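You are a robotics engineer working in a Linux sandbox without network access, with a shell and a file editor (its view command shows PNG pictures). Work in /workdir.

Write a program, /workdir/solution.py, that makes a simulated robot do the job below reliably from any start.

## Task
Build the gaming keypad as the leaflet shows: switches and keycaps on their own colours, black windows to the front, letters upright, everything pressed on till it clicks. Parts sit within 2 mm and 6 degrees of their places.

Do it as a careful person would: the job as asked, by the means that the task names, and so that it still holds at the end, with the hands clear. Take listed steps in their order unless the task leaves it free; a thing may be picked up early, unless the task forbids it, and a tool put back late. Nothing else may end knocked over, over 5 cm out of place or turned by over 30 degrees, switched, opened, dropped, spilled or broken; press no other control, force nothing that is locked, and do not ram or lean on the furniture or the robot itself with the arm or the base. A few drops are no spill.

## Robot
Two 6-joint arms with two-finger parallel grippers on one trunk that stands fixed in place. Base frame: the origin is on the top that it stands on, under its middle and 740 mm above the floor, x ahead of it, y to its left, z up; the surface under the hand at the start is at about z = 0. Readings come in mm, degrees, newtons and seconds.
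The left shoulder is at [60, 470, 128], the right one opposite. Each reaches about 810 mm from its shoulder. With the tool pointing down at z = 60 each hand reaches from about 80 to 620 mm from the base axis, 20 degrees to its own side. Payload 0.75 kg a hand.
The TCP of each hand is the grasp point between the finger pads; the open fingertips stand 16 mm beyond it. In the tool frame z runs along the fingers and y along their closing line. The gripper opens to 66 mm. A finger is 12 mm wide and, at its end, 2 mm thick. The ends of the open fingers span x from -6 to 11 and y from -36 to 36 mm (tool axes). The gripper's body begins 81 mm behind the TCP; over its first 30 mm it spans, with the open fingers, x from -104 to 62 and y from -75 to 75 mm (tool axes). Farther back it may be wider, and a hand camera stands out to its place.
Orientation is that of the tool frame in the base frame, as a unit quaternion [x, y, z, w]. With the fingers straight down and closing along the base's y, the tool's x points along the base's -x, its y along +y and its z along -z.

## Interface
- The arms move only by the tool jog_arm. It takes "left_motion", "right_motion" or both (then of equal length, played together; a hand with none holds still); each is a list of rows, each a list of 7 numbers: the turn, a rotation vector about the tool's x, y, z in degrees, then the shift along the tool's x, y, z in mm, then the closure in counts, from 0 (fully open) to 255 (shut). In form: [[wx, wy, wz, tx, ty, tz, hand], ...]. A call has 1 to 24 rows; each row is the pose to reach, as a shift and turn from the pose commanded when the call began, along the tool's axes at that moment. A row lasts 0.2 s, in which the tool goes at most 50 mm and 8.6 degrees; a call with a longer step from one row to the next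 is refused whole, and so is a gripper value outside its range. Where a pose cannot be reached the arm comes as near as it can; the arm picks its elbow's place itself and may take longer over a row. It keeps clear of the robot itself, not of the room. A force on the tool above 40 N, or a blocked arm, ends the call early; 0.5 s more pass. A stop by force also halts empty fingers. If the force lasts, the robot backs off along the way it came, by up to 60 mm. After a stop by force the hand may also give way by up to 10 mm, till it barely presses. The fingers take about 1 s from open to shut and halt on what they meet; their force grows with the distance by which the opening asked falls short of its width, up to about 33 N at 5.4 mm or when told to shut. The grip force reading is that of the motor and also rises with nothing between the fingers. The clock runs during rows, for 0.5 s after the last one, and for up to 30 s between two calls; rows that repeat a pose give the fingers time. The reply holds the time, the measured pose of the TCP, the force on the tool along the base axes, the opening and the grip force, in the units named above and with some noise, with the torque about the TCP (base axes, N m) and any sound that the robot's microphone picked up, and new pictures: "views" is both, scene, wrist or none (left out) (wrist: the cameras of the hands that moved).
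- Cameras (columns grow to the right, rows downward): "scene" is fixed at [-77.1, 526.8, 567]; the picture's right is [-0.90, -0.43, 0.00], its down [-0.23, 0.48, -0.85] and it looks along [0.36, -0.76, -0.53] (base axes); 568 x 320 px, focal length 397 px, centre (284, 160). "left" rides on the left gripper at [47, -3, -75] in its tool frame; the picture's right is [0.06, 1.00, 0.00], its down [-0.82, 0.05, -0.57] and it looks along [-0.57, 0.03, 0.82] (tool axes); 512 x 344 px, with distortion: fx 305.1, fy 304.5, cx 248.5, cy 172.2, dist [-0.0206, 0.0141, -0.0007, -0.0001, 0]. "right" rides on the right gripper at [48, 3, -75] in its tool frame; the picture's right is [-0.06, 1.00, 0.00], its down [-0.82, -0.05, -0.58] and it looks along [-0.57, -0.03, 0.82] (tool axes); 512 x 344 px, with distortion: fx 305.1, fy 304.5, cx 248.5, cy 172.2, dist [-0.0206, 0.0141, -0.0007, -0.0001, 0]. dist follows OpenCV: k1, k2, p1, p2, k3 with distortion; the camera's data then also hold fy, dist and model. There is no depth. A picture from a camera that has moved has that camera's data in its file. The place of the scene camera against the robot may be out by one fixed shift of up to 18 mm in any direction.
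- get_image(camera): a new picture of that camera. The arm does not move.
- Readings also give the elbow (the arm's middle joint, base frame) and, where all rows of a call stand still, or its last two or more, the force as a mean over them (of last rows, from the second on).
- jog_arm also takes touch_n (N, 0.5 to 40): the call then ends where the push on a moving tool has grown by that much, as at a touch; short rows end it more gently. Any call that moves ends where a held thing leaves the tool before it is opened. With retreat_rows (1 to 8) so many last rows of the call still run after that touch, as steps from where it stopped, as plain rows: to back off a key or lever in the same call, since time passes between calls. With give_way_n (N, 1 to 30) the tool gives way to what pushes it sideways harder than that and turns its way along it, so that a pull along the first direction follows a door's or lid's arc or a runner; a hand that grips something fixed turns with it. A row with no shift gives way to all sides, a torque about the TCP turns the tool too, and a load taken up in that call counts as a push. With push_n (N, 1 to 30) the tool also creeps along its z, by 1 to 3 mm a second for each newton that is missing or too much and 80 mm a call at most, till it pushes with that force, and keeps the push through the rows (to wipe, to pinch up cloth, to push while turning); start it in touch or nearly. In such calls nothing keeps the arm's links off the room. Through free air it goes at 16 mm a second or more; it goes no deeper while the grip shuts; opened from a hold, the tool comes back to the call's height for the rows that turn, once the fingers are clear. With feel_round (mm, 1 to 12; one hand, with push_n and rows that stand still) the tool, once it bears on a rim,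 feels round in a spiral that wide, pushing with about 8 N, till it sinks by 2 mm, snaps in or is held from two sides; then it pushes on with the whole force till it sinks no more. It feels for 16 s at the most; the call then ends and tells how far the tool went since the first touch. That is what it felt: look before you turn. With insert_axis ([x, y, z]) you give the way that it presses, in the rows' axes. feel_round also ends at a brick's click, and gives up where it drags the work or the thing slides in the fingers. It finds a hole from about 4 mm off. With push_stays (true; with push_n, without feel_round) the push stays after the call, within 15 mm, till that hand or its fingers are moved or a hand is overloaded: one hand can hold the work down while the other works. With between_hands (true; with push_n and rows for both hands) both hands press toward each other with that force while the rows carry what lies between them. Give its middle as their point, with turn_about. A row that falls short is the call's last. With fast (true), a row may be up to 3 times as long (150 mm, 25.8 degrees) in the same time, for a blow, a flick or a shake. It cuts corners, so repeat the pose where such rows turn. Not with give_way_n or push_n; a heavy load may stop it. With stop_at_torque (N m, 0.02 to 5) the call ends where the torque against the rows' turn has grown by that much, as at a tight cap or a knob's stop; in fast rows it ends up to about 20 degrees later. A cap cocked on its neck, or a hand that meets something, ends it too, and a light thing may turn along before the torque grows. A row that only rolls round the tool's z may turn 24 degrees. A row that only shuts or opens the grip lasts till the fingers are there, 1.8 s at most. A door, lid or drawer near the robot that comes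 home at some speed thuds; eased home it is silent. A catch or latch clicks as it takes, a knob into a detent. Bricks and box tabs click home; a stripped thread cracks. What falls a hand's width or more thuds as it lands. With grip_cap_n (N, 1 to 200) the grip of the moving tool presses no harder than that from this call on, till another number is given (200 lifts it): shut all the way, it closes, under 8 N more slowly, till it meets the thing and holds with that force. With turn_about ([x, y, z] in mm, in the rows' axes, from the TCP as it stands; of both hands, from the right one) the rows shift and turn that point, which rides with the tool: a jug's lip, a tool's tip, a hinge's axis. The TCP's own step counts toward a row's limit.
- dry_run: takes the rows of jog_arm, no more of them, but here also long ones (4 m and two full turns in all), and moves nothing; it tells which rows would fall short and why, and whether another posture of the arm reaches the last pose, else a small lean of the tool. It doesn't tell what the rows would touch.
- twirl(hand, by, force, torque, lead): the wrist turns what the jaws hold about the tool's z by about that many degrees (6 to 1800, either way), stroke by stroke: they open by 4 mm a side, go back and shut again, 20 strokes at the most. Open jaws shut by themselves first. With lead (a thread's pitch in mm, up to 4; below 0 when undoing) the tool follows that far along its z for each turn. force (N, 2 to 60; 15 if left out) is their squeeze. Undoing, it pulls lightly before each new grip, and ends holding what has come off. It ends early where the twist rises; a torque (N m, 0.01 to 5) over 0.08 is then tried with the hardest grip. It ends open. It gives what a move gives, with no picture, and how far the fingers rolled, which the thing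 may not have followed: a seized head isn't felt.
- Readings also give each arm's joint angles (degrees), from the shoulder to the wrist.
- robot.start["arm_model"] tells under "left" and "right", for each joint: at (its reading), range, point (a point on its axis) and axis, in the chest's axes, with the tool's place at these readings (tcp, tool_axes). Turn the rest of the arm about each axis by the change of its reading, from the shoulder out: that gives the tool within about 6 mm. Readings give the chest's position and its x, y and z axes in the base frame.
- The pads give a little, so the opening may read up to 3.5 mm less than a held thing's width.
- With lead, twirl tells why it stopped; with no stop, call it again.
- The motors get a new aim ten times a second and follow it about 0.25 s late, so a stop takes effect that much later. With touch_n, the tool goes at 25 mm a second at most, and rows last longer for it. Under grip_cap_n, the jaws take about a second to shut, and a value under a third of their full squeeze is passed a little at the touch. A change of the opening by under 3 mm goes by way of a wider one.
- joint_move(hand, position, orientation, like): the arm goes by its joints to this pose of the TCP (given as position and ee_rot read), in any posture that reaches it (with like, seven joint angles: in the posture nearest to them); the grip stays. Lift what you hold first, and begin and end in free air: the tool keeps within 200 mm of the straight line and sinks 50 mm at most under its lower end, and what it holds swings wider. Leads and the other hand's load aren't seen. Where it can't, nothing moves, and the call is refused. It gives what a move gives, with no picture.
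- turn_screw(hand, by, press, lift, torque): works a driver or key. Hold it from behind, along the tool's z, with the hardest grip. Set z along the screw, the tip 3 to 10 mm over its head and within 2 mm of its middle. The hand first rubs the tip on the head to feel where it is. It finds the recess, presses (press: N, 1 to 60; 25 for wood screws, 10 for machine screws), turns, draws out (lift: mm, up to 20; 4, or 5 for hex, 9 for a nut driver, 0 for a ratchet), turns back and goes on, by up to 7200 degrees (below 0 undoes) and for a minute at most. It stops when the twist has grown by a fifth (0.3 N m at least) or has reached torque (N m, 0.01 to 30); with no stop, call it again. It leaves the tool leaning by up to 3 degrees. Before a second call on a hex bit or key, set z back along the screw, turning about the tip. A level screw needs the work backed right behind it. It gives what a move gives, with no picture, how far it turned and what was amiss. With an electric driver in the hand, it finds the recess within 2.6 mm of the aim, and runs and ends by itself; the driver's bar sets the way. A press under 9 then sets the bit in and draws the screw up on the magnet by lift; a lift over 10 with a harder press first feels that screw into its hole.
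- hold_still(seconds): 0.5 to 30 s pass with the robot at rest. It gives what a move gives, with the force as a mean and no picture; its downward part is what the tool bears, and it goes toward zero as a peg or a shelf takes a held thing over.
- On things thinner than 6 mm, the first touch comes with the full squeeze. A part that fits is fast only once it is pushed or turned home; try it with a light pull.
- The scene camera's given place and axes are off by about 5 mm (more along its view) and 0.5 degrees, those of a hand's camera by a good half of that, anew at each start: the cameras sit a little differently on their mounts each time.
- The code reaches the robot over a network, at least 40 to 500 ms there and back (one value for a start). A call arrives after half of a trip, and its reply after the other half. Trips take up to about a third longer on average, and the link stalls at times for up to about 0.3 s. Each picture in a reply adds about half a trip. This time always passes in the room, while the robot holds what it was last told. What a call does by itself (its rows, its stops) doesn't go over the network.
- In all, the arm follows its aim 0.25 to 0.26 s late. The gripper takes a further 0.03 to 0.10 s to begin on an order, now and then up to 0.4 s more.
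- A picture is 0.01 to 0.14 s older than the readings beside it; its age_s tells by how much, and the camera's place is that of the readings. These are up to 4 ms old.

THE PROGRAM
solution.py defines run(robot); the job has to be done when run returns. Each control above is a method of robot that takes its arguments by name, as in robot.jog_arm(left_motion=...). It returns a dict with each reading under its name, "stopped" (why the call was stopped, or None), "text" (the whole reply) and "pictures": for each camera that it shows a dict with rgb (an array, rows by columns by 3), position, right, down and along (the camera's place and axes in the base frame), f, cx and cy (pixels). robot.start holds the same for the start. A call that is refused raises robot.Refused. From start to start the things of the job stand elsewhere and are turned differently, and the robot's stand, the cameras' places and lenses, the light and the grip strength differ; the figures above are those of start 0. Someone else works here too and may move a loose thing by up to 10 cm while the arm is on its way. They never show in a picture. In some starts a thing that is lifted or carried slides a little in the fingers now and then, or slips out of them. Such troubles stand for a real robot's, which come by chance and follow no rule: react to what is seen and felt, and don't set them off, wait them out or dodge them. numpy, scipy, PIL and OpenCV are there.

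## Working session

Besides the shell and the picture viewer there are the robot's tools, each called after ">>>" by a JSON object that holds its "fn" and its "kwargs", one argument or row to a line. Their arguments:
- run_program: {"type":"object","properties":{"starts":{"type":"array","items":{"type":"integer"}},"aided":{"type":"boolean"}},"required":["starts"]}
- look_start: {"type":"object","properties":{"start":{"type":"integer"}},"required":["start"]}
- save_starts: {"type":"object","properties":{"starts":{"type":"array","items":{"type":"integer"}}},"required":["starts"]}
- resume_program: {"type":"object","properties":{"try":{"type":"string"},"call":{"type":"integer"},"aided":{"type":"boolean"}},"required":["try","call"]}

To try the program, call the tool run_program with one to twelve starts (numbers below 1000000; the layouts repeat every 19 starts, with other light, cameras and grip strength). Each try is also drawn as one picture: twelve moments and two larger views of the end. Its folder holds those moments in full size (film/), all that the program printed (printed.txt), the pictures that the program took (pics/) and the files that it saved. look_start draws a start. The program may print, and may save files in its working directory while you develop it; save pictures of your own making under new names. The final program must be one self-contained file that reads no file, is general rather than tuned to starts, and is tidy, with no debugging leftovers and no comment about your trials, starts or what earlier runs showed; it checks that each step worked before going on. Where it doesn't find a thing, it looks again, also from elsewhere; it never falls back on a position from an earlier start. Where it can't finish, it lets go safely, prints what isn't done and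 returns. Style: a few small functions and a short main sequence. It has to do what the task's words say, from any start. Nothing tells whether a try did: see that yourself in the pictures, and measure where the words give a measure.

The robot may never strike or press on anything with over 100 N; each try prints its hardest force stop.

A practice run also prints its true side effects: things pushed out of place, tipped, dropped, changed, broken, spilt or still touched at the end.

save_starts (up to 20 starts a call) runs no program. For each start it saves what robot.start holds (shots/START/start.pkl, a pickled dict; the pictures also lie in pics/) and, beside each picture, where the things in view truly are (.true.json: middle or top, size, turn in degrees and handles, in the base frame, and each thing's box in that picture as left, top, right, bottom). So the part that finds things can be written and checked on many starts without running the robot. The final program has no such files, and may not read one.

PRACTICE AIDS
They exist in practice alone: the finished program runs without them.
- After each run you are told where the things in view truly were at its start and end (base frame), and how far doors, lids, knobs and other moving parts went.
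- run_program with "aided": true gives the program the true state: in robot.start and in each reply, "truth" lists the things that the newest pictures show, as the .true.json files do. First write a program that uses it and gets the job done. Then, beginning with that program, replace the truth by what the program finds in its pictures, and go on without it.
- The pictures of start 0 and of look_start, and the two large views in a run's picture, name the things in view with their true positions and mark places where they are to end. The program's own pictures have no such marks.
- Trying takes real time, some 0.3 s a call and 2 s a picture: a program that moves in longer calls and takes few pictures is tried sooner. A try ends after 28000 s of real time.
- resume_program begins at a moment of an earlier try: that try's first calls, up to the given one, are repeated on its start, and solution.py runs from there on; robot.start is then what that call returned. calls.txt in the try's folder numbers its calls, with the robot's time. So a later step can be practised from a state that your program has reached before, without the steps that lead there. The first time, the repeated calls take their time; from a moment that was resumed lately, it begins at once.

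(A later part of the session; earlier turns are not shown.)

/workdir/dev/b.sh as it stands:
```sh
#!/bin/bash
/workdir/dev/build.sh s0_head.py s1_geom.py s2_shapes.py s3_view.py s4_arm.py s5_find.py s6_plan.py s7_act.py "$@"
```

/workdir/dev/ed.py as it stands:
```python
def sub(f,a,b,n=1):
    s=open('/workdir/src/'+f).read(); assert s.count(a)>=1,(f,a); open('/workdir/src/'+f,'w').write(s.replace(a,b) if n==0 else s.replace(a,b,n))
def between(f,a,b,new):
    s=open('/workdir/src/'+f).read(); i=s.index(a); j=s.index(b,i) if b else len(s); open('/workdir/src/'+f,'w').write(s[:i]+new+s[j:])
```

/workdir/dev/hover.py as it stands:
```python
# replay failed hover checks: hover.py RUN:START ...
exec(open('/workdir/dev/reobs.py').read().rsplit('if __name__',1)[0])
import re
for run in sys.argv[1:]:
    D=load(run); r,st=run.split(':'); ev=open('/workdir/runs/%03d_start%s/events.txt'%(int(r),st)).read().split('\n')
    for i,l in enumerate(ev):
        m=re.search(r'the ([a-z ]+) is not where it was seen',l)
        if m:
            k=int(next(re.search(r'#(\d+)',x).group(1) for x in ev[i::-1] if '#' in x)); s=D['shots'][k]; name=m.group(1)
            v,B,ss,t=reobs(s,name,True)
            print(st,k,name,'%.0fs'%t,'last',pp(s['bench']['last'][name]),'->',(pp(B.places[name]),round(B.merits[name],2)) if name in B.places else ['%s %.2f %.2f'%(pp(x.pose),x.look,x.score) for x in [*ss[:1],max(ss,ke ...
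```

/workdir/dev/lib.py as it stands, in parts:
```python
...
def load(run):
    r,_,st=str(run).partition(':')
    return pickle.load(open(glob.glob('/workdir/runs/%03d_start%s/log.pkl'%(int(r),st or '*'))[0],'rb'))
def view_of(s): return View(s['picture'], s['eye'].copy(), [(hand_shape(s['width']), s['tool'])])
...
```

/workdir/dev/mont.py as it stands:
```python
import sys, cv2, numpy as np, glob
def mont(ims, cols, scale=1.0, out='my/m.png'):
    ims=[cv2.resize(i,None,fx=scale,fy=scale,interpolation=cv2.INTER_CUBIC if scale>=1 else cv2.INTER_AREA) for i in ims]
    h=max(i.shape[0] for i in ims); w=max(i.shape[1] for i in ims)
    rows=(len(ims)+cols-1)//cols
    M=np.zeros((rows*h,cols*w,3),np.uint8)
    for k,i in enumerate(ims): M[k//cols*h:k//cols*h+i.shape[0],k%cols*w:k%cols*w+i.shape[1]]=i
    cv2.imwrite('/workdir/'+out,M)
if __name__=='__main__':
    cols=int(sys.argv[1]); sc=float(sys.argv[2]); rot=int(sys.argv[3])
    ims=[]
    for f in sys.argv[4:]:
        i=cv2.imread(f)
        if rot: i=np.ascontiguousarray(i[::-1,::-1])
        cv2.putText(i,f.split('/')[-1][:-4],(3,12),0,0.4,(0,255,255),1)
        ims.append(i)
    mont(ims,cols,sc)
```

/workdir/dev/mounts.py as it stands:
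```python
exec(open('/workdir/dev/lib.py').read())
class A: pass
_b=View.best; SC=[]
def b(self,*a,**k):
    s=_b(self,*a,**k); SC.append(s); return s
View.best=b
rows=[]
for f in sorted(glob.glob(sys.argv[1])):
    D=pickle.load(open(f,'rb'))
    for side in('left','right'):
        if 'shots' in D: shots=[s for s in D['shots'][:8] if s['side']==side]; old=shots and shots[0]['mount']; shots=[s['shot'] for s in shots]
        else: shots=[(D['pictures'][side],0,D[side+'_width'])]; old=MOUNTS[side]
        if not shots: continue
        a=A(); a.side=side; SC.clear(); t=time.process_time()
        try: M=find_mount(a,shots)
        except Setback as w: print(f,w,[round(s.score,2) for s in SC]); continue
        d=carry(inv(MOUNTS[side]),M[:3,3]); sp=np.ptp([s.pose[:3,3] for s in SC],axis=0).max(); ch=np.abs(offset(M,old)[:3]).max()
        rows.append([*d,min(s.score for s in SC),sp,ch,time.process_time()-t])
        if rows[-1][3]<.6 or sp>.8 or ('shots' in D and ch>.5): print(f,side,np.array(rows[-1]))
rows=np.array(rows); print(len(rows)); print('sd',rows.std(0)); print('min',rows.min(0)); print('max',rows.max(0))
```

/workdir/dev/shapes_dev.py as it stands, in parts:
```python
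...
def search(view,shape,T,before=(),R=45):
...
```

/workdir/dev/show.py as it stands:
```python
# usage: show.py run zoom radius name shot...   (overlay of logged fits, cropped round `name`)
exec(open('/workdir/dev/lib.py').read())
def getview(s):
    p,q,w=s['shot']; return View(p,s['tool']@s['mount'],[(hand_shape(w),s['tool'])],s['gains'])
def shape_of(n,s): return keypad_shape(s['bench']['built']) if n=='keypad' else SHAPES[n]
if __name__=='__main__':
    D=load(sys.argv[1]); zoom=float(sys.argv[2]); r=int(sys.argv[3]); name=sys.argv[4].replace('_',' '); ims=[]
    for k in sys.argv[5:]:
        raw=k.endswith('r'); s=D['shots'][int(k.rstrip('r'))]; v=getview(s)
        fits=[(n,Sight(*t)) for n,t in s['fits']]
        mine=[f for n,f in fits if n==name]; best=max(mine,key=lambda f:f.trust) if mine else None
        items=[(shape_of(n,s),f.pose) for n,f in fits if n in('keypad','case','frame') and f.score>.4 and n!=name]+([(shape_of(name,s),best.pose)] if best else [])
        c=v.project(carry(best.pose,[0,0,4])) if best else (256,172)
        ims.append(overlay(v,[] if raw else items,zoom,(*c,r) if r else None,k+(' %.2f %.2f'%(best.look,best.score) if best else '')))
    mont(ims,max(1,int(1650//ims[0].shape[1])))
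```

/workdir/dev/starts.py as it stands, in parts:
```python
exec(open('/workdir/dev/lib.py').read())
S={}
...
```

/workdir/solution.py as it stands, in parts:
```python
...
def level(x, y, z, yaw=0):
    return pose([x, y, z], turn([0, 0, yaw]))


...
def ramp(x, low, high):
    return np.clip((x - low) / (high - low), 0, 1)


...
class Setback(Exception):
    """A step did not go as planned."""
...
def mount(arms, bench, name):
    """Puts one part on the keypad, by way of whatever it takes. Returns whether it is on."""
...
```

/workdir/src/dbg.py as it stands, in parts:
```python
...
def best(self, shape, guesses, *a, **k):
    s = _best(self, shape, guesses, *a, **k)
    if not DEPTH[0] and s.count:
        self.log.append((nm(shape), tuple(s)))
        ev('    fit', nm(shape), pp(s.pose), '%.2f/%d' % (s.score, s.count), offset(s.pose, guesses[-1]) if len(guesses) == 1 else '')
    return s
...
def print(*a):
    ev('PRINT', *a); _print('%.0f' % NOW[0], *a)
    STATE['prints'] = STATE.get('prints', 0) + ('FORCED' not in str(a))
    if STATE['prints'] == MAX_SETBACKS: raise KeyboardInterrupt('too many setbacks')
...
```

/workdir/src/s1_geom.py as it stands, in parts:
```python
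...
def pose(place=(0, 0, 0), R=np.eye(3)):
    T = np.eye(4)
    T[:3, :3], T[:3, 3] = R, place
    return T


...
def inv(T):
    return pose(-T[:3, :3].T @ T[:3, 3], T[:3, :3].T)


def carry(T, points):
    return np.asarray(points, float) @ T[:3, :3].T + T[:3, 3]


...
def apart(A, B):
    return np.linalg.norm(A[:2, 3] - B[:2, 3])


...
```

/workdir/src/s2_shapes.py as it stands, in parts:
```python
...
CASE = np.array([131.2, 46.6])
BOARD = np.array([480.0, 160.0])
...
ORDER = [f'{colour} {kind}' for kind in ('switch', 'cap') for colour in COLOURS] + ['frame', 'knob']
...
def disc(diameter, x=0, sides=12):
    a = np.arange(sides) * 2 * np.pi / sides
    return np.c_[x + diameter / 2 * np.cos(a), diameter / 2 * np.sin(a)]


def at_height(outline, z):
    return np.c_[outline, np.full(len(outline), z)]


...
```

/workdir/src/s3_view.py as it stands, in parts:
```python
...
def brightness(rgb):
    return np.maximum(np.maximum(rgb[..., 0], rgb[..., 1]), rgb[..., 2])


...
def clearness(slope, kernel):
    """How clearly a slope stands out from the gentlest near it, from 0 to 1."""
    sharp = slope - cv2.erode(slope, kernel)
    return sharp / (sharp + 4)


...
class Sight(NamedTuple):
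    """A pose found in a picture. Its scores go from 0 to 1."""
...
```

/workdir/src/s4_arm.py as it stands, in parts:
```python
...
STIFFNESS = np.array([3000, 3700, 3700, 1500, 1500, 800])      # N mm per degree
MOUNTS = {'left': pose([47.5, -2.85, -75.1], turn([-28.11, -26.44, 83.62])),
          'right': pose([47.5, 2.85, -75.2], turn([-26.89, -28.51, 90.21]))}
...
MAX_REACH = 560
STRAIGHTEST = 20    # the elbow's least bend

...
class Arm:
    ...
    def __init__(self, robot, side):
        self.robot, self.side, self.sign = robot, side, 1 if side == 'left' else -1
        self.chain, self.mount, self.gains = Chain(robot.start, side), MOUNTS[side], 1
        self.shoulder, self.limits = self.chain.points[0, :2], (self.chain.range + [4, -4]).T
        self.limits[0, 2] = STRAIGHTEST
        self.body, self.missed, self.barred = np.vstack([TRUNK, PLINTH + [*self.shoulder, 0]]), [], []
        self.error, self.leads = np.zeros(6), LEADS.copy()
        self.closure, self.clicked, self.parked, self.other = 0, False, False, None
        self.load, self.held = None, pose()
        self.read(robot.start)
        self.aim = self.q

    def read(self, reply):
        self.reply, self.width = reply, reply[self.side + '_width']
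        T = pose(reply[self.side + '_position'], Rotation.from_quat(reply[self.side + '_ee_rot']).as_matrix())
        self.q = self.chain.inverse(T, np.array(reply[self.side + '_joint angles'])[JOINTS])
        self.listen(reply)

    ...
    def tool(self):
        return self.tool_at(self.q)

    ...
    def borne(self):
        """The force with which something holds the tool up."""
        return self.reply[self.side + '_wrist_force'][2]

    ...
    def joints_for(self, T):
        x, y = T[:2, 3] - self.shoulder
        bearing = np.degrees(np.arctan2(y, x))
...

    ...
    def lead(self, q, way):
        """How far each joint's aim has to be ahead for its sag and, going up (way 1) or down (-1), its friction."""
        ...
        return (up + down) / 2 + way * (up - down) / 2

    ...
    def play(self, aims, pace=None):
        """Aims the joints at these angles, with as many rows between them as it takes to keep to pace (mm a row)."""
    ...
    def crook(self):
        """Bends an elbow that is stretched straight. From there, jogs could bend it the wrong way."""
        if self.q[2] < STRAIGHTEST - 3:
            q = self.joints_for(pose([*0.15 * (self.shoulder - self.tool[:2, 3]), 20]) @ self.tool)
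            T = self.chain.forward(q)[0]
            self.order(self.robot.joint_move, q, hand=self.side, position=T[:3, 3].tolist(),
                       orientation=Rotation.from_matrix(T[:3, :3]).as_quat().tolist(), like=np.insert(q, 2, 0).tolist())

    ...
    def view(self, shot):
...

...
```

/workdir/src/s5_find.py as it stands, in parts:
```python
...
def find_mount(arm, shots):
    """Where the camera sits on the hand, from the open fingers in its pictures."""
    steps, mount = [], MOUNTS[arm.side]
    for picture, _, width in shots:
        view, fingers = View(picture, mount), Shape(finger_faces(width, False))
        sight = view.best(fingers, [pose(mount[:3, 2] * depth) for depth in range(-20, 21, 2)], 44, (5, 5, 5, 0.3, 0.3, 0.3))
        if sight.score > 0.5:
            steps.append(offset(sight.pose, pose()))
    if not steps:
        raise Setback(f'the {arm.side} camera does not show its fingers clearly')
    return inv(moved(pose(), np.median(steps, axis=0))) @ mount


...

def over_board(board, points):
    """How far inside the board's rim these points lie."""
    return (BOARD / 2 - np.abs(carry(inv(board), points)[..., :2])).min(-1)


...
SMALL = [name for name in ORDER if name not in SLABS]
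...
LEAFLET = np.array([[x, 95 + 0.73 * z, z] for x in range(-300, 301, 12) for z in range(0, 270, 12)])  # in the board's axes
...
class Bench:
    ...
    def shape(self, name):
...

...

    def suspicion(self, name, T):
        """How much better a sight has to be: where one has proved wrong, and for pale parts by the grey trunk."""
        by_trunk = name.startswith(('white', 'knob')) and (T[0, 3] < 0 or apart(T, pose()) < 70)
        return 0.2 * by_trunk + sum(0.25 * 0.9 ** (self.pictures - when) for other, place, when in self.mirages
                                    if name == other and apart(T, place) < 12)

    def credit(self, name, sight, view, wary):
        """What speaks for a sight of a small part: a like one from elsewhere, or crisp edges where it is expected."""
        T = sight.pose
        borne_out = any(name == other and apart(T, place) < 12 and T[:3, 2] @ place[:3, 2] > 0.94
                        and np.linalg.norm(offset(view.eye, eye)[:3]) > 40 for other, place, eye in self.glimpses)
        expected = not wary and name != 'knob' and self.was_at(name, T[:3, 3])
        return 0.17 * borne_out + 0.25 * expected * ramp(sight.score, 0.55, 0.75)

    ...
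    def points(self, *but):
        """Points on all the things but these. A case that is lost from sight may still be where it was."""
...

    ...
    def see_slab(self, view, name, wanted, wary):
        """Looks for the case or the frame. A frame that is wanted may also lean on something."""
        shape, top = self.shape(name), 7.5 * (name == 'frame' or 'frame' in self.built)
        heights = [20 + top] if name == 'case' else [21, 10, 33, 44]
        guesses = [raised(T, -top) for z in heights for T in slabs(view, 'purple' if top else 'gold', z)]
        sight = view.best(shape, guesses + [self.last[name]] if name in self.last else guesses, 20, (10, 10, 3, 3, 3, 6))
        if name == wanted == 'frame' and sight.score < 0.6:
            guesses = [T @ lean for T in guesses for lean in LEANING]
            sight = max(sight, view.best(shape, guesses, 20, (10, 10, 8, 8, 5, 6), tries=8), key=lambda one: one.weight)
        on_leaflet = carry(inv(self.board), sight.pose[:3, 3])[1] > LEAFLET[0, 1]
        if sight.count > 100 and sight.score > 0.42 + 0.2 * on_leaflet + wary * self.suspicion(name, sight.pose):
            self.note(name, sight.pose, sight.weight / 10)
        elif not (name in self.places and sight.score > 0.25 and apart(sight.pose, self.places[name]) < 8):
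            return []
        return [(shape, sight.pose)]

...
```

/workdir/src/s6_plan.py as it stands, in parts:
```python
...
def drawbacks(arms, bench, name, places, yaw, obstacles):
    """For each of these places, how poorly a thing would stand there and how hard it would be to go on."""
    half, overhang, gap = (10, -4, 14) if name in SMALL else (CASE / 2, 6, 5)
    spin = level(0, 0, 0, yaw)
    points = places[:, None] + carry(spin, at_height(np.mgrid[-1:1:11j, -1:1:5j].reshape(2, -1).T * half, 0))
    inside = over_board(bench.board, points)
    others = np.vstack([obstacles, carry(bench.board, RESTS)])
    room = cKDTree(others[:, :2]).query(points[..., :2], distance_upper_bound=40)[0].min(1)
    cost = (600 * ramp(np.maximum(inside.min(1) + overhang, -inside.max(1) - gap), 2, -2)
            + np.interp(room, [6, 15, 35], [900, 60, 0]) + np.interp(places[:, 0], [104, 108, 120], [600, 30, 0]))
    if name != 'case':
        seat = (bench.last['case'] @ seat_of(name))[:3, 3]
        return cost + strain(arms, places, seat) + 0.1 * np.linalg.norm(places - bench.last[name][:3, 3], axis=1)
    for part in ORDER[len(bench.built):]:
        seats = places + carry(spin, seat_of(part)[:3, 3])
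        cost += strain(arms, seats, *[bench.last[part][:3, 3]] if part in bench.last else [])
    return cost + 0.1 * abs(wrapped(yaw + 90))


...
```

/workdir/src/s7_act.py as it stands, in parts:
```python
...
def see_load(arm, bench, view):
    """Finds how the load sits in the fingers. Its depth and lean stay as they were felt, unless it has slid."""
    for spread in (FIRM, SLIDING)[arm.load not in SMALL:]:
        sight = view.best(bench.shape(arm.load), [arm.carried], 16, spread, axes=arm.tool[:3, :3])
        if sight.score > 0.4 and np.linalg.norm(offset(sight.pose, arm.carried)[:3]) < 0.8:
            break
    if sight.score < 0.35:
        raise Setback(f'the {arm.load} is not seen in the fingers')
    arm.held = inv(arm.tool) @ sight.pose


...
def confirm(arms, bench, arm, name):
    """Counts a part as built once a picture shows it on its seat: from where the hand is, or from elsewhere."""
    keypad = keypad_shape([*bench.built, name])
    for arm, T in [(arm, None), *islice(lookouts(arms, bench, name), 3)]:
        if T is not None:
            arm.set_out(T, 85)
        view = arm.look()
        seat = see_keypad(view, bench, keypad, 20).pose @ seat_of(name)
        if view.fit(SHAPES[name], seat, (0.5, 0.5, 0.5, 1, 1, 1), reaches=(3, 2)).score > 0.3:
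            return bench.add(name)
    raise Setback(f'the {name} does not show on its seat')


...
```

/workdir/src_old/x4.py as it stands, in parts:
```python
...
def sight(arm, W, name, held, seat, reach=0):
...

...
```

```bash
cd /workdir; export OMP_NUM_THREADS=1; python3 - <<'E'
exec(open('dev/ed.py').read())
sub('s4_arm.py','''        """Bends an elbow that is stretched straight. From there, jogs could bend it the wrong way."""
        if self.q[2] < STRAIGHTEST - 3:
            q = self.joints_for(pose([*0.15 * (self.shoulder - self.tool[:2, 3]), 20]) @ self.tool)''','''        """Bends an elbow that is stretched past straight. From there, jogs would bend it the wrong way."""
        if self.reply[self.side + '_joint angles'][3] < STRAIGHT:
            q = self.joints_for(pose([*0.15 * (self.shoulder - self.tool[:2, 3]), 50]) @ self.tool)''')
sub('s4_arm.py','''STRAIGHTEST = 20    # the elbow's least bend''','''STRAIGHT = 12    # the elbow's angle at full stretch''')
sub('s4_arm.py','''self.limits[0, 2] = STRAIGHTEST''','''self.limits[0, 2] = STRAIGHT + 8''')
E
grep -n STRAIGHT src/*.py; cat dev/ev.sh; dev/ev.sh 028 207 1600 1720 "yellow cap" | cut -c1-170 | head -30; dev/ev.sh 028 212 1290 1330 "yellow cap" | cut -c1-200 | head -30
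```

```text
src/s4_arm.py:12:STRAIGHT = 12    # the elbow's angle at full stretch
src/s4_arm.py:81:        self.limits[0, 2] = STRAIGHT + 8
src/s4_arm.py:166:        if self.reply[self.side + '_joint angles'][3] < STRAIGHT:
#!/bin/bash
# ev.sh RUN START t0 t1 name : only the best sight of each picture
awk -v a=$3 -v b=$4 '$1>=a && $1<=b' /workdir/runs/$(printf %03d $1)_start$2/events.txt | grep -v "fit keypad\|fit case\|  bear\|  grip\|  creep\|    rel\|    held" | awk -v n="$5" '!/find_k|fit frame/ || index($0,n)' | awk '/find_k/{t=$(NF-2); if(t>bt){bt=t;bl=$0}; next} {if(bl!="")print bl; bl="";bt=0; print} END{if(bl!="")print bl}' | cut -c1-125 | sed 's/  */ /g; s/ call [0-9]*//; s/trust //; s/score //; s/\([0-9]\)\.[0-9]\([] ]\)/\1\2/g; s/find_key //; s/ w 6[56]$//'dev/ev.sh: line 3: printf: 028: invalid octal number
awk: fatal: cannot open file `/workdir/runs/002_start207/events.txt' for reading: No such file or directory
dev/ev.sh: line 3: printf: 028: invalid octal number
awk: fatal: cannot open file `/workdir/runs/002_start212/events.txt' for reading: No such file or directory
```

```bash
cd /workdir; export OMP_NUM_THREADS=1; dev/ev.sh 28 207 1595 1720 "yellow cap" | head -24; echo; dev/ev.sh 28 212 1270 1345 "yellow cap" | head -30; echo; dev/ev.sh 28 214 1100 1135 "green cap"; echo;  dev/ev.sh 28 214 1660 1710 "white cap"; echo; dev/ev.sh 28 213 1190 1215 "yellow cap"; grep '!' runs/028_start212/events.txt | grep reach | cut -c1-200
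```

```text
1598 #147 right [113 -2 72 y85 t1] w 17.4
1598 fit yellow cap [113 -4 54 y-94 t1] 0.52/136 [-0 -0. 0. -0. -0. 0]
1600 drop at [111 1 51 y-105 t14]
1601 PRINT yellow cap: FORCED DROP
1609 #148 left [171 5 147 y-179 t0] w 65.7
1609 yellow cap [136 19 22 y-100 t49] 0.95 0.51
1609 grasp yellow cap left [134 19 38 y170 t20] cost 362 open 36
1623 #149 left [144 17 68 y169 t20] w 65.7
1623 PRINT yellow cap: the yellow cap is not where it was seen
1636 #150 left [199 21 151 y-179 t0] w 65.7
1636 yellow cap [134 16 19 y-92 t44] 1.01 0.74
1643 #151 left [199 19 151 y-179 t0] w 65.7
1643 yellow cap [136 16 21 y-92 t48] 1.02 0.77
1658 #152 right [139 -42 150 y90 t0] w 66.1
1672 #153 left [259 65 147 y-179 t0] w 65.7
1681 #154 left [131 64 151 y-179 t0] w 65.7
1698 #155 right [200 -8 149 y-90 t1] w 66.1

1281 #114 right [89 24 45 y8 t29] w 66.3
1281 yellow cap [64 20 10 y30 t178] 1.23 0.91
1281 grasp yellow cap right [73 22 17 y7 t30] cost 117 open 36
1296 #115 right [73 21 17 y8 t29] w 36.0
1296 fit yellow cap [63 20 10 y121 t178] 0.90/124 [-0 0 -0. 0. -0 -0]
1296 best_spin yellow cap [63 20 10 y-5 t178] 1.20 0.90
1300 #116 right [73 20 17 y8 t30] w 16.8
1300 fit yellow cap [64 19 10 y-57 t178] 0.88/79 [ 0 -0. -0 0 0. 0]
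1302 took [ 3 9 -24 -109 110 29]
1302 shelf yellow cap [165 109 10 y91 t107]
1309 ! out of reach, approached as far as the arm can: row 21 (row 21: the arm would meet the robot's body; short by 14 m
1309 PRINT yellow cap: the right arm cannot get there
1310 shelf yellow cap [160 109 10 y91 t107]
1314 ! out of reach, approached as far as the arm can: row 2 (row 2: the arm would meet the robot's body; short by 4 mm a
1314 PRINT clearing the hand: the right arm cannot get there
1315 shelf yellow cap [225 95 16 y-178 t107]
1340 #117 left [165 98 150 y0 t0] w 66.0
1340 yellow cap [227 111 15 y130 t175] 1.18 0.90
1340 grasp yellow cap left [226 111 24 y0 t17] cost 162 open 36

1109 #99 left [162 101 152 y-0 t0] w 65.9
1109 green cap [221 100 17 y0 t97] 1.21 0.92
1109 grasp green cap left [232 100 28 y179 t42] cost 145 open 36
1121 #100 left [252 99 51 y179 t42] w 65.9
1121 PRINT green cap: the green cap is not where it was seen

1676 #152 left [393 53 42 y-179 t24] w 65.9
1676 PRINT white cap: the white cap is not where it was seen
1692 #153 left [350 55 149 y-0 t0] w 65.9
1692 white cap [400 -7 9 y-176 t65] 0.82 0.86

1190 #114 left [182 24 151 y-179 t0] w 65.9
1190 yellow cap [94 14 27 y50 t114] 0.89 0.89
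1190 grasp yellow cap left [102 14 37 y-20 t13] cost 289 open 25
1205 #115 left [106 20 68 y-20 t13] w 65.9
1205 PRINT yellow cap: the yellow cap is not where it was seen
1309.2 ! out of reach, approached as far as the arm can: row 21 (row 21: the arm would meet the robot's body; short by 14.0 mm and 0.0 degrees)
1314.0 ! out of reach, approached as far as the arm can: row 2 (row 2: the arm would meet the robot's body; short by 4.0 mm and 0.0 degrees)
```

```bash
cd /workdir; export OMP_NUM_THREADS=1; dev/ev.sh 28 214 1640 1676 "white cap"; cat dev/cr.py | head -20; python3 dev/cr.py 28:214:151,152:393,53,10 28:214:100:221,100,10 28:213:114,115:94,14,27 28:207:150:134,16,22
```

```text
1640 drop at [160 -31 56 y-85 t11]
1641 PRINT white cap: FORCED DROP
1647 #151 right [99 -32 149 y-0 t0] w 65.9
1647 white cap [413 55 2 y-121 t20] 0.96 0.62
1647 grasp white cap left [408 54 15 y180 t25] cost 892 open 43
# cr.py RUN:START:shot:x,y,z ...   raw crops
exec(open('/workdir/dev/show.py').read().split("if __name__")[0])
ims=[]; DD={}
for a in sys.argv[1:]:
    r,st,ks,P=a.split(':'); P=np.array(eval(P),float)
    if (r,st) not in DD: DD[r,st]=load(r+':'+st)
    for k in ks.split(','):
        s=DD[r,st]['shots'][int(k)]; v=getview(s); sc=v.scale(P)
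        ims.append(cv2.resize(overlay(v,[],5/sc,(*v.project(P),26*sc),'%s %s'%(st,k)),(260,260)))
mont(ims,6)
```

View /workdir/my/m.png

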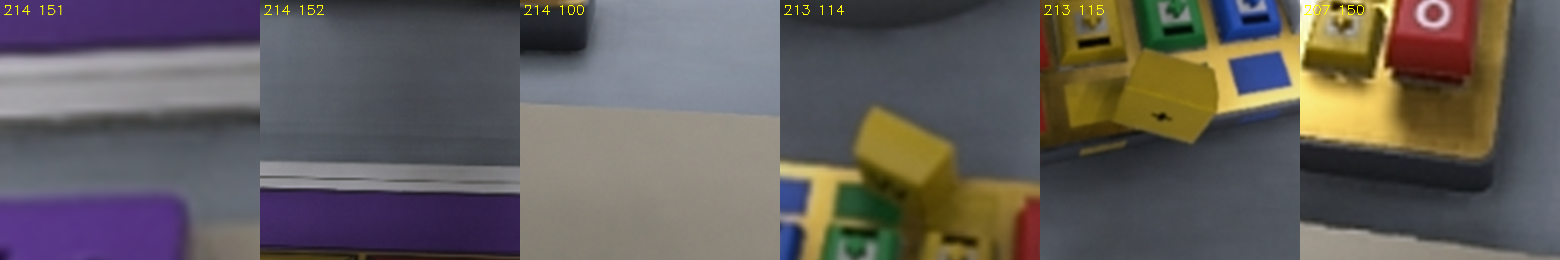

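```bash
cd /workdir; export OMP_NUM_THREADS=1; python3 - <<'E'
exec(open('dev/ed.py').read())
between('s5_find.py','    def suspicion(','    def credit(','''    def by_leaflet(self, T):
        return carry(inv(self.board), T[:3, 3])[1] > LEAFLET[0, 1]

    def suspicion(self, name, T):
        """How much better a sight has to be: where one has proved wrong, by the leaflet, or pale by the grey trunk."""
        by_trunk = name.startswith(('white', 'knob')) and (T[0, 3] < 0 or apart(T, pose()) < 70)
        proved_wrong = sum(0.9 ** (self.pictures - when) for other, place, when in self.mirages
                           if name == other and apart(T, place) < 12)
        return 0.2 * by_trunk + 0.25 * (name in SMALL and self.by_leaflet(T)) + 0.25 * proved_wrong

''')
sub('s5_find.py','''        on_leaflet = carry(inv(self.board), sight.pose[:3, 3])[1] > LEAFLET[0, 1]
        if sight.count > 100 and sight.score > 0.42 + 0.2 * on_leaflet + wary * self.suspicion(name, sight.pose):
''','''        enough = 0.42 + 0.2 * self.by_leaflet(sight.pose) + wary * self.suspicion(name, sight.pose)
        if sight.count > 100 and sight.score > enough:
''')
E
cat > dev/tails.py <<'E'
exec(open('/workdir/dev/lib.py').read())
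import re
rows=[];names=[]
for d in sorted(glob.glob(sys.argv[1])):
    if not os.path.exists(d+'/events.txt'): continue
    ev=open(d+'/events.txt').read()
    if 'confirm' not in ev: continue
    D=pickle.load(open(d+'/log.pkl','rb')); L=D['log']
    fz=np.array([l['r'][l['side']+'_wrist_force'][2] for l in L if l['r'][l['side']+'_position'][2]>60])
    b=re.search(r'board .*',ev).group(0); err=np.array([float(x) for x in re.findall(r'-?\d+\.\d*',b[b.index('array'):])])
    ms=[float(x) for x in re.findall(r'^ *[\d.]+     (?:\w+ )?(?:switch|cap|knob) \[.*\] ([\d.]+)$',ev,re.M)]
    felt=re.findall(r'felt (\w+) floor ([\d.]+) calls \d+ tips (-?[\d.]+)',ev); dz=[float(t)-float(f) for o,f,t in felt if o=='True']
    conf=[float(x) for x in re.findall(r'confirm [a-z ]+ ([\d.]+)/',ev)]
    kp=[float(x) for x in re.findall(r'fit (?:keypad|case) .*\] ([\d.]+)/\d+ \[.*\n.*rel',ev)]
    ld=[float(x) for x in re.findall(r'fit .*\] ([\d.]+)/\d+ \[.*\n.*held',ev)]
    cr=[int(x) for x in re.findall(r'creep .* calls (\d+)',ev)]
    fs=[float(x) for x in re.findall(r'bear ([\d.]+)',ev)]
    rows.append([fz.max(),np.abs(err).max(),min(ms),sum(o=='False' for o,_,_ in felt),min(dz),max(dz),min(conf),min(kp),min(ld),np.mean(cr),max(fs),ev.count(' rel ')/len(conf)]); names.append(d[-12:].replace('_start',':'))
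rows=np.array(rows)
for k,(h,sg) in enumerate([('free force',-1),('joint err',-1),('least merit',1),('unfelt',-1),('felt low',1),('felt high',-1),('confirm',1),('keypad fit',1),('load fit',1),('creep calls',-1),('press',-1),('sights/part',-1)]):
    o=np.argsort(sg*rows[:,k])[:5]; print('%-12s med %.2f:'%(h,np.median(rows[:,k])),*['%.2f (%s)'%(rows[i,k],names[i]) for i in o])
E
python3 dev/tails.py 'runs/02[2-46-8]*'
```

```text
free force   med 2.10: 29.60 (024:175) 2.70 (023:161) 2.70 (026:191) 2.60 (022:143) 2.50 (024:179)
joint err    med 3.50: 5.60 (027:204) 5.50 (022:147) 5.10 (026:185) 4.90 (024:181) 4.90 (027:200)
least merit  med 0.98: 0.76 (027:198) 0.82 (026:193) 0.84 (024:179) 0.86 (027:196) 0.87 (024:181)
unfelt       med 0.00: 1.00 (024:173) 0.00 (022:138) 0.00 (022:146) 0.00 (022:143) 0.00 (022:148)
felt low     med 0.40: -1.10 (024:173) -0.80 (024:175) -0.80 (026:192) -0.70 (028:211) -0.50 (023:156)
felt high    med 1.70: 3.80 (028:207) 3.40 (028:211) 2.50 (022:147) 2.40 (026:186) 2.40 (027:197)
confirm      med 0.57: 0.35 (022:138) 0.41 (022:150) 0.42 (026:193) 0.42 (026:190) 0.43 (022:143)
keypad fit   med 0.57: 0.43 (022:138) 0.44 (022:143) 0.44 (022:148) 0.46 (026:190) 0.48 (027:200)
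load fit     med 0.49: 0.40 (022:138) 0.41 (027:195) 0.41 (027:204) 0.42 (022:150) 0.42 (026:190)
creep calls  med 1.99: 2.61 (023:153) 2.45 (027:206) 2.42 (022:143) 2.34 (027:196) 2.34 (026:189)
press        med 14.00: 16.50 (022:138) 16.50 (024:177) 16.50 (027:201) 16.50 (027:196) 16.50 (027:206)
sights/part  med 2.96: 4.33 (024:179) 4.00 (023:165) 4.00 (028:207) 4.00 (028:211) 3.80 (024:172)
```

```bash
cd /workdir; export OMP_NUM_THREADS=1; python3 - <<'E'
exec(open('dev/lib.py').read())
import re, collections
P=collections.defaultdict(list); A=collections.defaultdict(list); H=collections.defaultdict(list); G=collections.defaultdict(list)
for d in glob.glob('runs/02[2-46-8]*'):
    if not os.path.exists(d+'/events.txt') or d[-3:] in('167','208','211'): continue
    ev=open(d+'/events.txt').read()
    for a,s,b,t in re.findall(r'confirm ([a-z ]+) ([\d.]+)/\d+(?: ([a-z ]+) ([\d.]+)/)?',ev):
        P[a].append(float(s)); 
        if b: A[b].append(float(t))
    for a,s in re.findall(r'fit ([a-z ]+) \[.*\] ([\d.]+)/\d+ \[.*\n.*held',ev): H[a].append(float(s))
    for a,s in re.findall(r'fit ([a-z ]+) \[.*\] ([\d.]+)/\d+ \[.*\n.*took',ev): G[a].append(float(s))
f=lambda x:np.percentile(x,[0,5,50,100]) if x else ''
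for n in ORDER: print('%-14s'%n,'on',f(P[n]),'absent',f(A[n]),'held',f(H[n]),'took',f(G[n]))
E
```

```text
red switch     on [0.6  0.66 0.8  0.86] absent  held [0.45 0.51 0.63 0.83] took [0.34 0.5  0.66 0.87]
yellow switch  on [0.35 0.43 0.58 0.69] absent [0.09 0.1  0.14 0.19] held [0.41 0.45 0.58 0.74] took [0.18 0.44 0.63 0.84]
green switch   on [0.41 0.47 0.61 0.77] absent [0.   0.06 0.09 0.17] held [0.42 0.47 0.6  0.81] took [0.23 0.51 0.65 0.79]
blue switch    on [0.52 0.54 0.71 0.82] absent [0.03 0.05 0.1  0.2 ] held [0.4  0.47 0.62 0.78] took [0.19 0.46 0.66 0.9 ]
white switch   on [0.59 0.67 0.76 0.83] absent [0.22 0.24 0.29 0.46] held [0.6  0.64 0.75 0.83] took [0.45 0.6  0.75 0.88]
red cap        on [0.73 0.78 0.85 0.9 ] absent [0.   0.   0.   0.14] held [0.6  0.66 0.72 0.81] took [0.58 0.7  0.81 0.91]
yellow cap     on [0.42 0.52 0.62 0.69] absent [0.02 0.03 0.14 0.27] held [0.41 0.43 0.53 0.64] took [0.15 0.49 0.64 0.88]
green cap      on [0.59 0.71 0.82 0.9 ] absent [0.   0.02 0.04 0.2 ] held [0.48 0.55 0.71 0.83] took [0.22 0.51 0.8  0.9 ]
blue cap       on [0.78 0.8  0.86 0.89] absent [0.02 0.03 0.11 0.19] held [0.55 0.59 0.71 0.82] took [0.46 0.66 0.8  0.86]
white cap      on [0.78 0.81 0.88 0.94] absent [0.02 0.14 0.24 0.36] held [0.59 0.65 0.75 0.84] took [0.36 0.65 0.74 0.87]
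frame          on [0.47 0.48 0.6  0.66] absent [0. 0. 0. 0.] held [0.45 0.58 0.65 0.75] took [0.54 0.57 0.66 0.74]
knob           on [0.53 0.54 0.7  0.84] absent [0.   0.   0.06 0.09] held [0.47 0.54 0.67 0.76] took [0.39 0.52 0.68 0.87]
```

```bash
cd /workdir; export OMP_NUM_THREADS=1; python3 - <<'E'
exec(open('dev/ed.py').read())
sub('s7_act.py','reaches=(3, 2)).score > 0.3:','reaches=(3, 2)).score > 0.25:')
sub('s7_act.py','''    if sight.score < 0.35:
        raise Setback(f'the {arm.load} is not seen''','''    if sight.score < 0.3:
        raise Setback(f'the {arm.load} is not seen''')
E
awk 'length>120{print FILENAME":"FNR": "$0}' src/s[0-7]*.py; dev/b.sh; python3 - <<'E'
import ast,re
src=open('/workdir/solution.py').read(); t=ast.parse(src)
names=[n.name for n in ast.walk(t) if isinstance(n,(ast.FunctionDef,ast.ClassDef))]+[x.id for n in t.body if isinstance(n,ast.Assign) for x in n.targets if isinstance(x,ast.Name)]+[a.asname or a.name for n in t.body if isinstance(n,(ast.Import,ast.ImportFrom)) for a in n.names]
print([n for n in names if len(re.findall(r'\b'+n+r'\b',src))<2], len(src.split('\n')), sum(isinstance(n,ast.FunctionDef) for n in ast.walk(t)))
print(sorted(((n.end_lineno-n.lineno+1,n.name) for n in ast.walk(t) if isinstance(n,ast.FunctionDef)),reverse=True)[:12])
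E
```

```text
src/s2_shapes.py:5: PAINTS = {'any': (0, 0, 0), 'black': (40, 40, 40), 'white': (215, 215, 220), 'grey': (175, 175, 185), 'dark': (60, 60, 60),
src/s3_view.py:149:         return shape.points[keep], pixels[keep], out[keep], tone[keep, 1], (tone[:, 2] * (tone[:, 2] == tone[:, 3]))[keep]
src/s3_view.py:165:                     suit[rows] *= 0.05 + 0.95 * ramp((brightness(far[rows]) + 5) / (brightness(near[rows]) + 5), 1.15, 1.8)
src/s3_view.py:179:         clear = clearness(steepest, np.ones((5, 5))) * (steepest / cv2.dilate(steepest, np.ones((3, 3)))) ** 4 * self.open
src/s3_view.py:191:         cells = (bins * self.size[1] + np.round(pixels[:, 1]).astype(int)) * self.size[0] + np.round(pixels[:, 0]).astype(int)
src/s3_view.py:194:         return Sight(pose(self.eye[:3, :2] @ (shifts[:, scores.argmax()] / self.focus * depth)) @ T, scores.max(), len(out))
src/s3_view.py:231:         weights = ramp(np.linalg.norm(np.mgrid[u0:u1, v0:v1].T - centre, axis=-1) / scale, 17, 13) * self.open[v0:v1, u0:u1]
src/s4_arm.py:9: TRUNK = np.vstack([at_height(np.zeros((40, 2)), np.linspace(0, 400, 40)), at_height(disc(60), 25), at_height(disc(36), 62)])
src/s4_arm.py:240:         self.play([self.q + self.lead(self.q, 0) + np.degrees(J[:3].T @ T[:3, 2] * force) / STIFFNESS], 3 if force else 8)
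src/s5_find.py:12:         sight = view.best(fingers, [pose(mount[:3, 2] * depth) for depth in range(-20, 21, 2)], 44, (5, 5, 5, 0.3, 0.3, 0.3))
src/s5_find.py:96: LEAFLET = np.array([[x, 95 + 0.73 * z, z] for x in range(-300, 301, 12) for z in range(0, 270, 12)])  # in the board's axes
src/s5_find.py:183:                 poses += [level(*middle, z, angle + 90 * quarter) @ pose([x, y, 0]) for x in shifts[0] for y in shifts[1]]
src/s5_find.py:246:         return name in self.places and (np.abs(carry(inv(self.places[name]), points)[..., :2]) < CASE / 2 + margin).all(-1)
src/s5_find.py:270:         sight = view.best(shape, guesses + [self.last[name]] if name in self.last else guesses, 20, (10, 10, 3, 3, 3, 6))
built
['run'] 1644 174
[(30, 'find_board'), (28, 'choose_grasp'), (23, 'fit'), (22, 'press_on'), (22, 'pick_up'), (21, 'resemblance'), (21, 'mount'), (21, 'match'), (20, 'follow'), (20, '__init__'), (18, 'see_small'), (18, 'edges')]
```

```bash
cd /workdir; export OMP_NUM_THREADS=1; python3 - <<'E'
exec(open('dev/ed.py').read())
between('s2_shapes.py',"PAINTS = ","TONES = ",'''PAINTS = {'any': (0, 0, 0), 'black': (40, 40, 40), 'white': (215, 215, 220), 'grey': (175, 175, 185),
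          'dark': (60, 60, 60), 'red': (190, 42, 40), 'yellow': (225, 190, 35), 'gold': (200, 160, 60),
          'green': (42, 150, 65), 'blue': (42, 88, 200), 'purple': (115, 55, 175)}
''')
sub('s3_view.py',"        return shape.points[keep], pixels[keep], out[keep], tone[keep, 1], (tone[:, 2] * (tone[:, 2] == tone[:, 3]))[keep]",
"        outer = tone[:, 2] * (tone[:, 2] == tone[:, 3])\n        return shape.points[keep], pixels[keep], out[keep], tone[keep, 1], outer[keep]")
sub('s3_view.py',"                    suit[rows] *= 0.05 + 0.95 * ramp((brightness(far[rows]) + 5) / (brightness(near[rows]) + 5), 1.15, 1.8)",
"                    contrast = (brightness(far[rows]) + 5) / (brightness(near[rows]) + 5)\n                    suit[rows] *= 0.05 + 0.95 * ramp(contrast, 1.15, 1.8)")
sub('s3_view.py',"        clear = clearness(steepest, np.ones((5, 5))) * (steepest / cv2.dilate(steepest, np.ones((3, 3)))) ** 4 * self.open",
"        crest = (steepest / cv2.dilate(steepest, np.ones((3, 3)))) ** 4\n        clear = clearness(steepest, np.ones((5, 5))) * crest * self.open")
sub('s3_view.py',"        cells = (bins * self.size[1] + np.round(pixels[:, 1]).astype(int)) * self.size[0] + np.round(pixels[:, 0]).astype(int)",
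"        u, v = np.round(pixels).astype(int).T\n        cells = (bins * self.size[1] + v) * self.size[0] + u")
sub('s3_view.py',"        return Sight(pose(self.eye[:3, :2] @ (shifts[:, scores.argmax()] / self.focus * depth)) @ T, scores.max(), len(out))",
"        shift = self.eye[:3, :2] @ (shifts[:, scores.argmax()] / self.focus * depth)\n        return Sight(pose(shift) @ T, scores.max(), len(out))")
sub('s3_view.py',"        weights = ramp(np.linalg.norm(np.mgrid[u0:u1, v0:v1].T - centre, axis=-1) / scale, 17, 13) * self.open[v0:v1, u0:u1]",
"        radii = np.linalg.norm(np.mgrid[u0:u1, v0:v1].T - centre, axis=-1) / scale\n        weights = ramp(radii, 17, 13) * self.open[v0:v1, u0:u1]")
sub('s4_arm.py',"TRUNK = np.vstack([at_height(np.zeros((40, 2)), np.linspace(0, 400, 40)), at_height(disc(60), 25), at_height(disc(36), 62)])",
"TRUNK = np.vstack([np.linspace([0, 0, 0], [0, 0, 400], 40), at_height(disc(60), 25), at_height(disc(36), 62)])")
sub('s4_arm.py',"        self.play([self.q + self.lead(self.q, 0) + np.degrees(J[:3].T @ T[:3, 2] * force) / STIFFNESS], 3 if force else 8)",
"        torques = np.degrees(J[:3].T @ T[:3, 2] * force)\n        self.play([self.q + self.lead(self.q, 0) + torques / STIFFNESS], 3 if force else 8)")
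sub('s5_find.py',"    steps, mount = [], MOUNTS[arm.side]\n","    steps, mount = [], MOUNTS[arm.side]\n    guesses = [pose(mount[:3, 2] * depth) for depth in range(-20, 21, 2)]\n")
sub('s5_find.py',"view.best(fingers, [pose(mount[:3, 2] * depth) for depth in range(-20, 21, 2)], 44,","view.best(fingers, guesses, 44,")
sub('s5_find.py',"LEAFLET = np.array([[x, 95 + 0.73 * z, z] for x in range(-300, 301, 12) for z in range(0, 270, 12)])  # in the board's axes\n",
"# Points to keep clear of, in the board's axes\nLEAFLET = np.array([[x, 95 + 0.73 * z, z] for x in range(-300, 301, 12) for z in range(0, 270, 12)])\n")
sub('s5_find.py',"[level(*middle, z, angle + 90 * quarter) @ pose([x, y, 0]) for x in shifts[0] for y in shifts[1]]","[level(*middle, z, angle + 90 * quarter) @ pose([x, y, 0]) for x, y in product(*shifts)]")
sub('s5_find.py',"        return name in self.places and (np.abs(carry(inv(self.places[name]), points)[..., :2]) < CASE / 2 + margin).all(-1)",
"        return name in self.places and inside(self.places[name], CASE, points) > -margin")
sub('s5_find.py','''def over_board(board, points):
    """How far inside the board's rim these points lie."""
    return (BOARD / 2 - np.abs(carry(inv(board), points)[..., :2])).min(-1)
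''','''def inside(T, size, points):
    """How far inside the rim of a rectangle at T these points lie."""
    return (size / 2 - np.abs(carry(inv(T), points)[..., :2])).min(-1)


def over_board(board, points):
    return inside(board, BOARD, points)
''')
sub('s6_plan.py','''    inside = over_board(bench.board, points)''','''    within = over_board(bench.board, points)''')
sub('s6_plan.py','''np.maximum(inside.min(1) + overhang, -inside.max(1) - gap)''','''np.maximum(within.min(1) + overhang, -within.max(1) - gap)''')
sub('s5_find.py',"        sight = view.best(shape, guesses + [self.last[name]] if name in self.last else guesses, 20, (10, 10, 3, 3, 3, 6))",
"        known = [self.last[name]] if name in self.last else []\n        sight = view.best(shape, guesses + known, 20, (10, 10, 3, 3, 3, 6))")
import glob
for f in sorted(glob.glob('src/s[0-7]*.py')):
    s=open(f).read().strip('\n')+'\n'
    open(f,'w').write(s+('' if 's7' in f else '\n\n'))
s=open('src/dbg.py').read().lstrip('\n'); open('src/dbg.py','w').write('\n\n'+s)
E
awk 'length>120{print FILENAME":"FNR": "$0}' src/s[0-7]*.py; dev/b.sh; grep -n -B3 "^# ------" solution.py | cut -c1-60 | head -40; python3 dev/hover.py 26:194; python3 dev/p1.py 0 10 | cut -c1-250; python3 dev/mounts.py 'runs/028_start208/log.pkl'
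```

```text
built
15-from scipy.spatial.transform import Rotation
16-
17-
18:# -------------------------------------------------------
--
84-DOWN = pose(R=np.diag([-1.0, 1.0, -1.0]))
85-
86-
87:# -------------------------------------------------------
--
265-          **{colour + ' cap': Shape(cap_faces(colour), 0
266-
267-
268:# ------------------------------------------------------
--
524-        return max(sights, key=lambda sight: sight.weigh
525-
526-
527:# ------------------------------------------------------
--
810-        return self.view(self.shoot())
811-
812-
813:# ------------------------------------------------------
--
894-    return level(x[0], x[1], 0, x[2])
895-
896-
897:# ------------------------------------------------------
--
1155-                self.see_small(view, pixel, wanted, war
1156-
1157-
1158:# -----------------------------------------------------
--
1390-                    break
1391-
1392-
1393:# -----------------------------------------------------
194 53 green switch 5s last [175.1 2.6 12.7 z(-0.12 -0.00 -0.99) r0.01] -> ('[172.3 7.4 11.0 z(-0.58 -0.05 -0.81) r0.02]', np.float64(1.23))
0 (case r9 [220 -40 22 y-91 t0]) l15 l8 l9 l13 l19 r9 r8 r7 r7 r5 r7 r3 4s
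10 (case l7 [120 -10 16 y-92 t0]) l8 l5 l4 (blue switch l135 [290 180 10 y-92 t0]) l17 l20 r18 r6 r4 r15 r2 l6 (knob r246 [310 -67 15 y-92 t68]) (knob r184 [310 -70 6 y-92 t0]) r9 12s
runs/028_start208/log.pkl left [-0.06  2.83 11.42  0.67  0.04  9.13  0.46]
2
sd [0.35 0.33 7.02 0.01 0.   4.56 0.02]
min [-0.76  2.17 -2.62  0.67  0.03  0.    0.43]
max [-0.06  2.83 11.42  0.69  0.04  9.13  0.46]
```

```bash
cd /workdir; rm -rf bak/f; cp -r src bak/f; dev/b.sh dbg.py; python3 -c "import solution; print('ok')"
```

```text
built
ok
```

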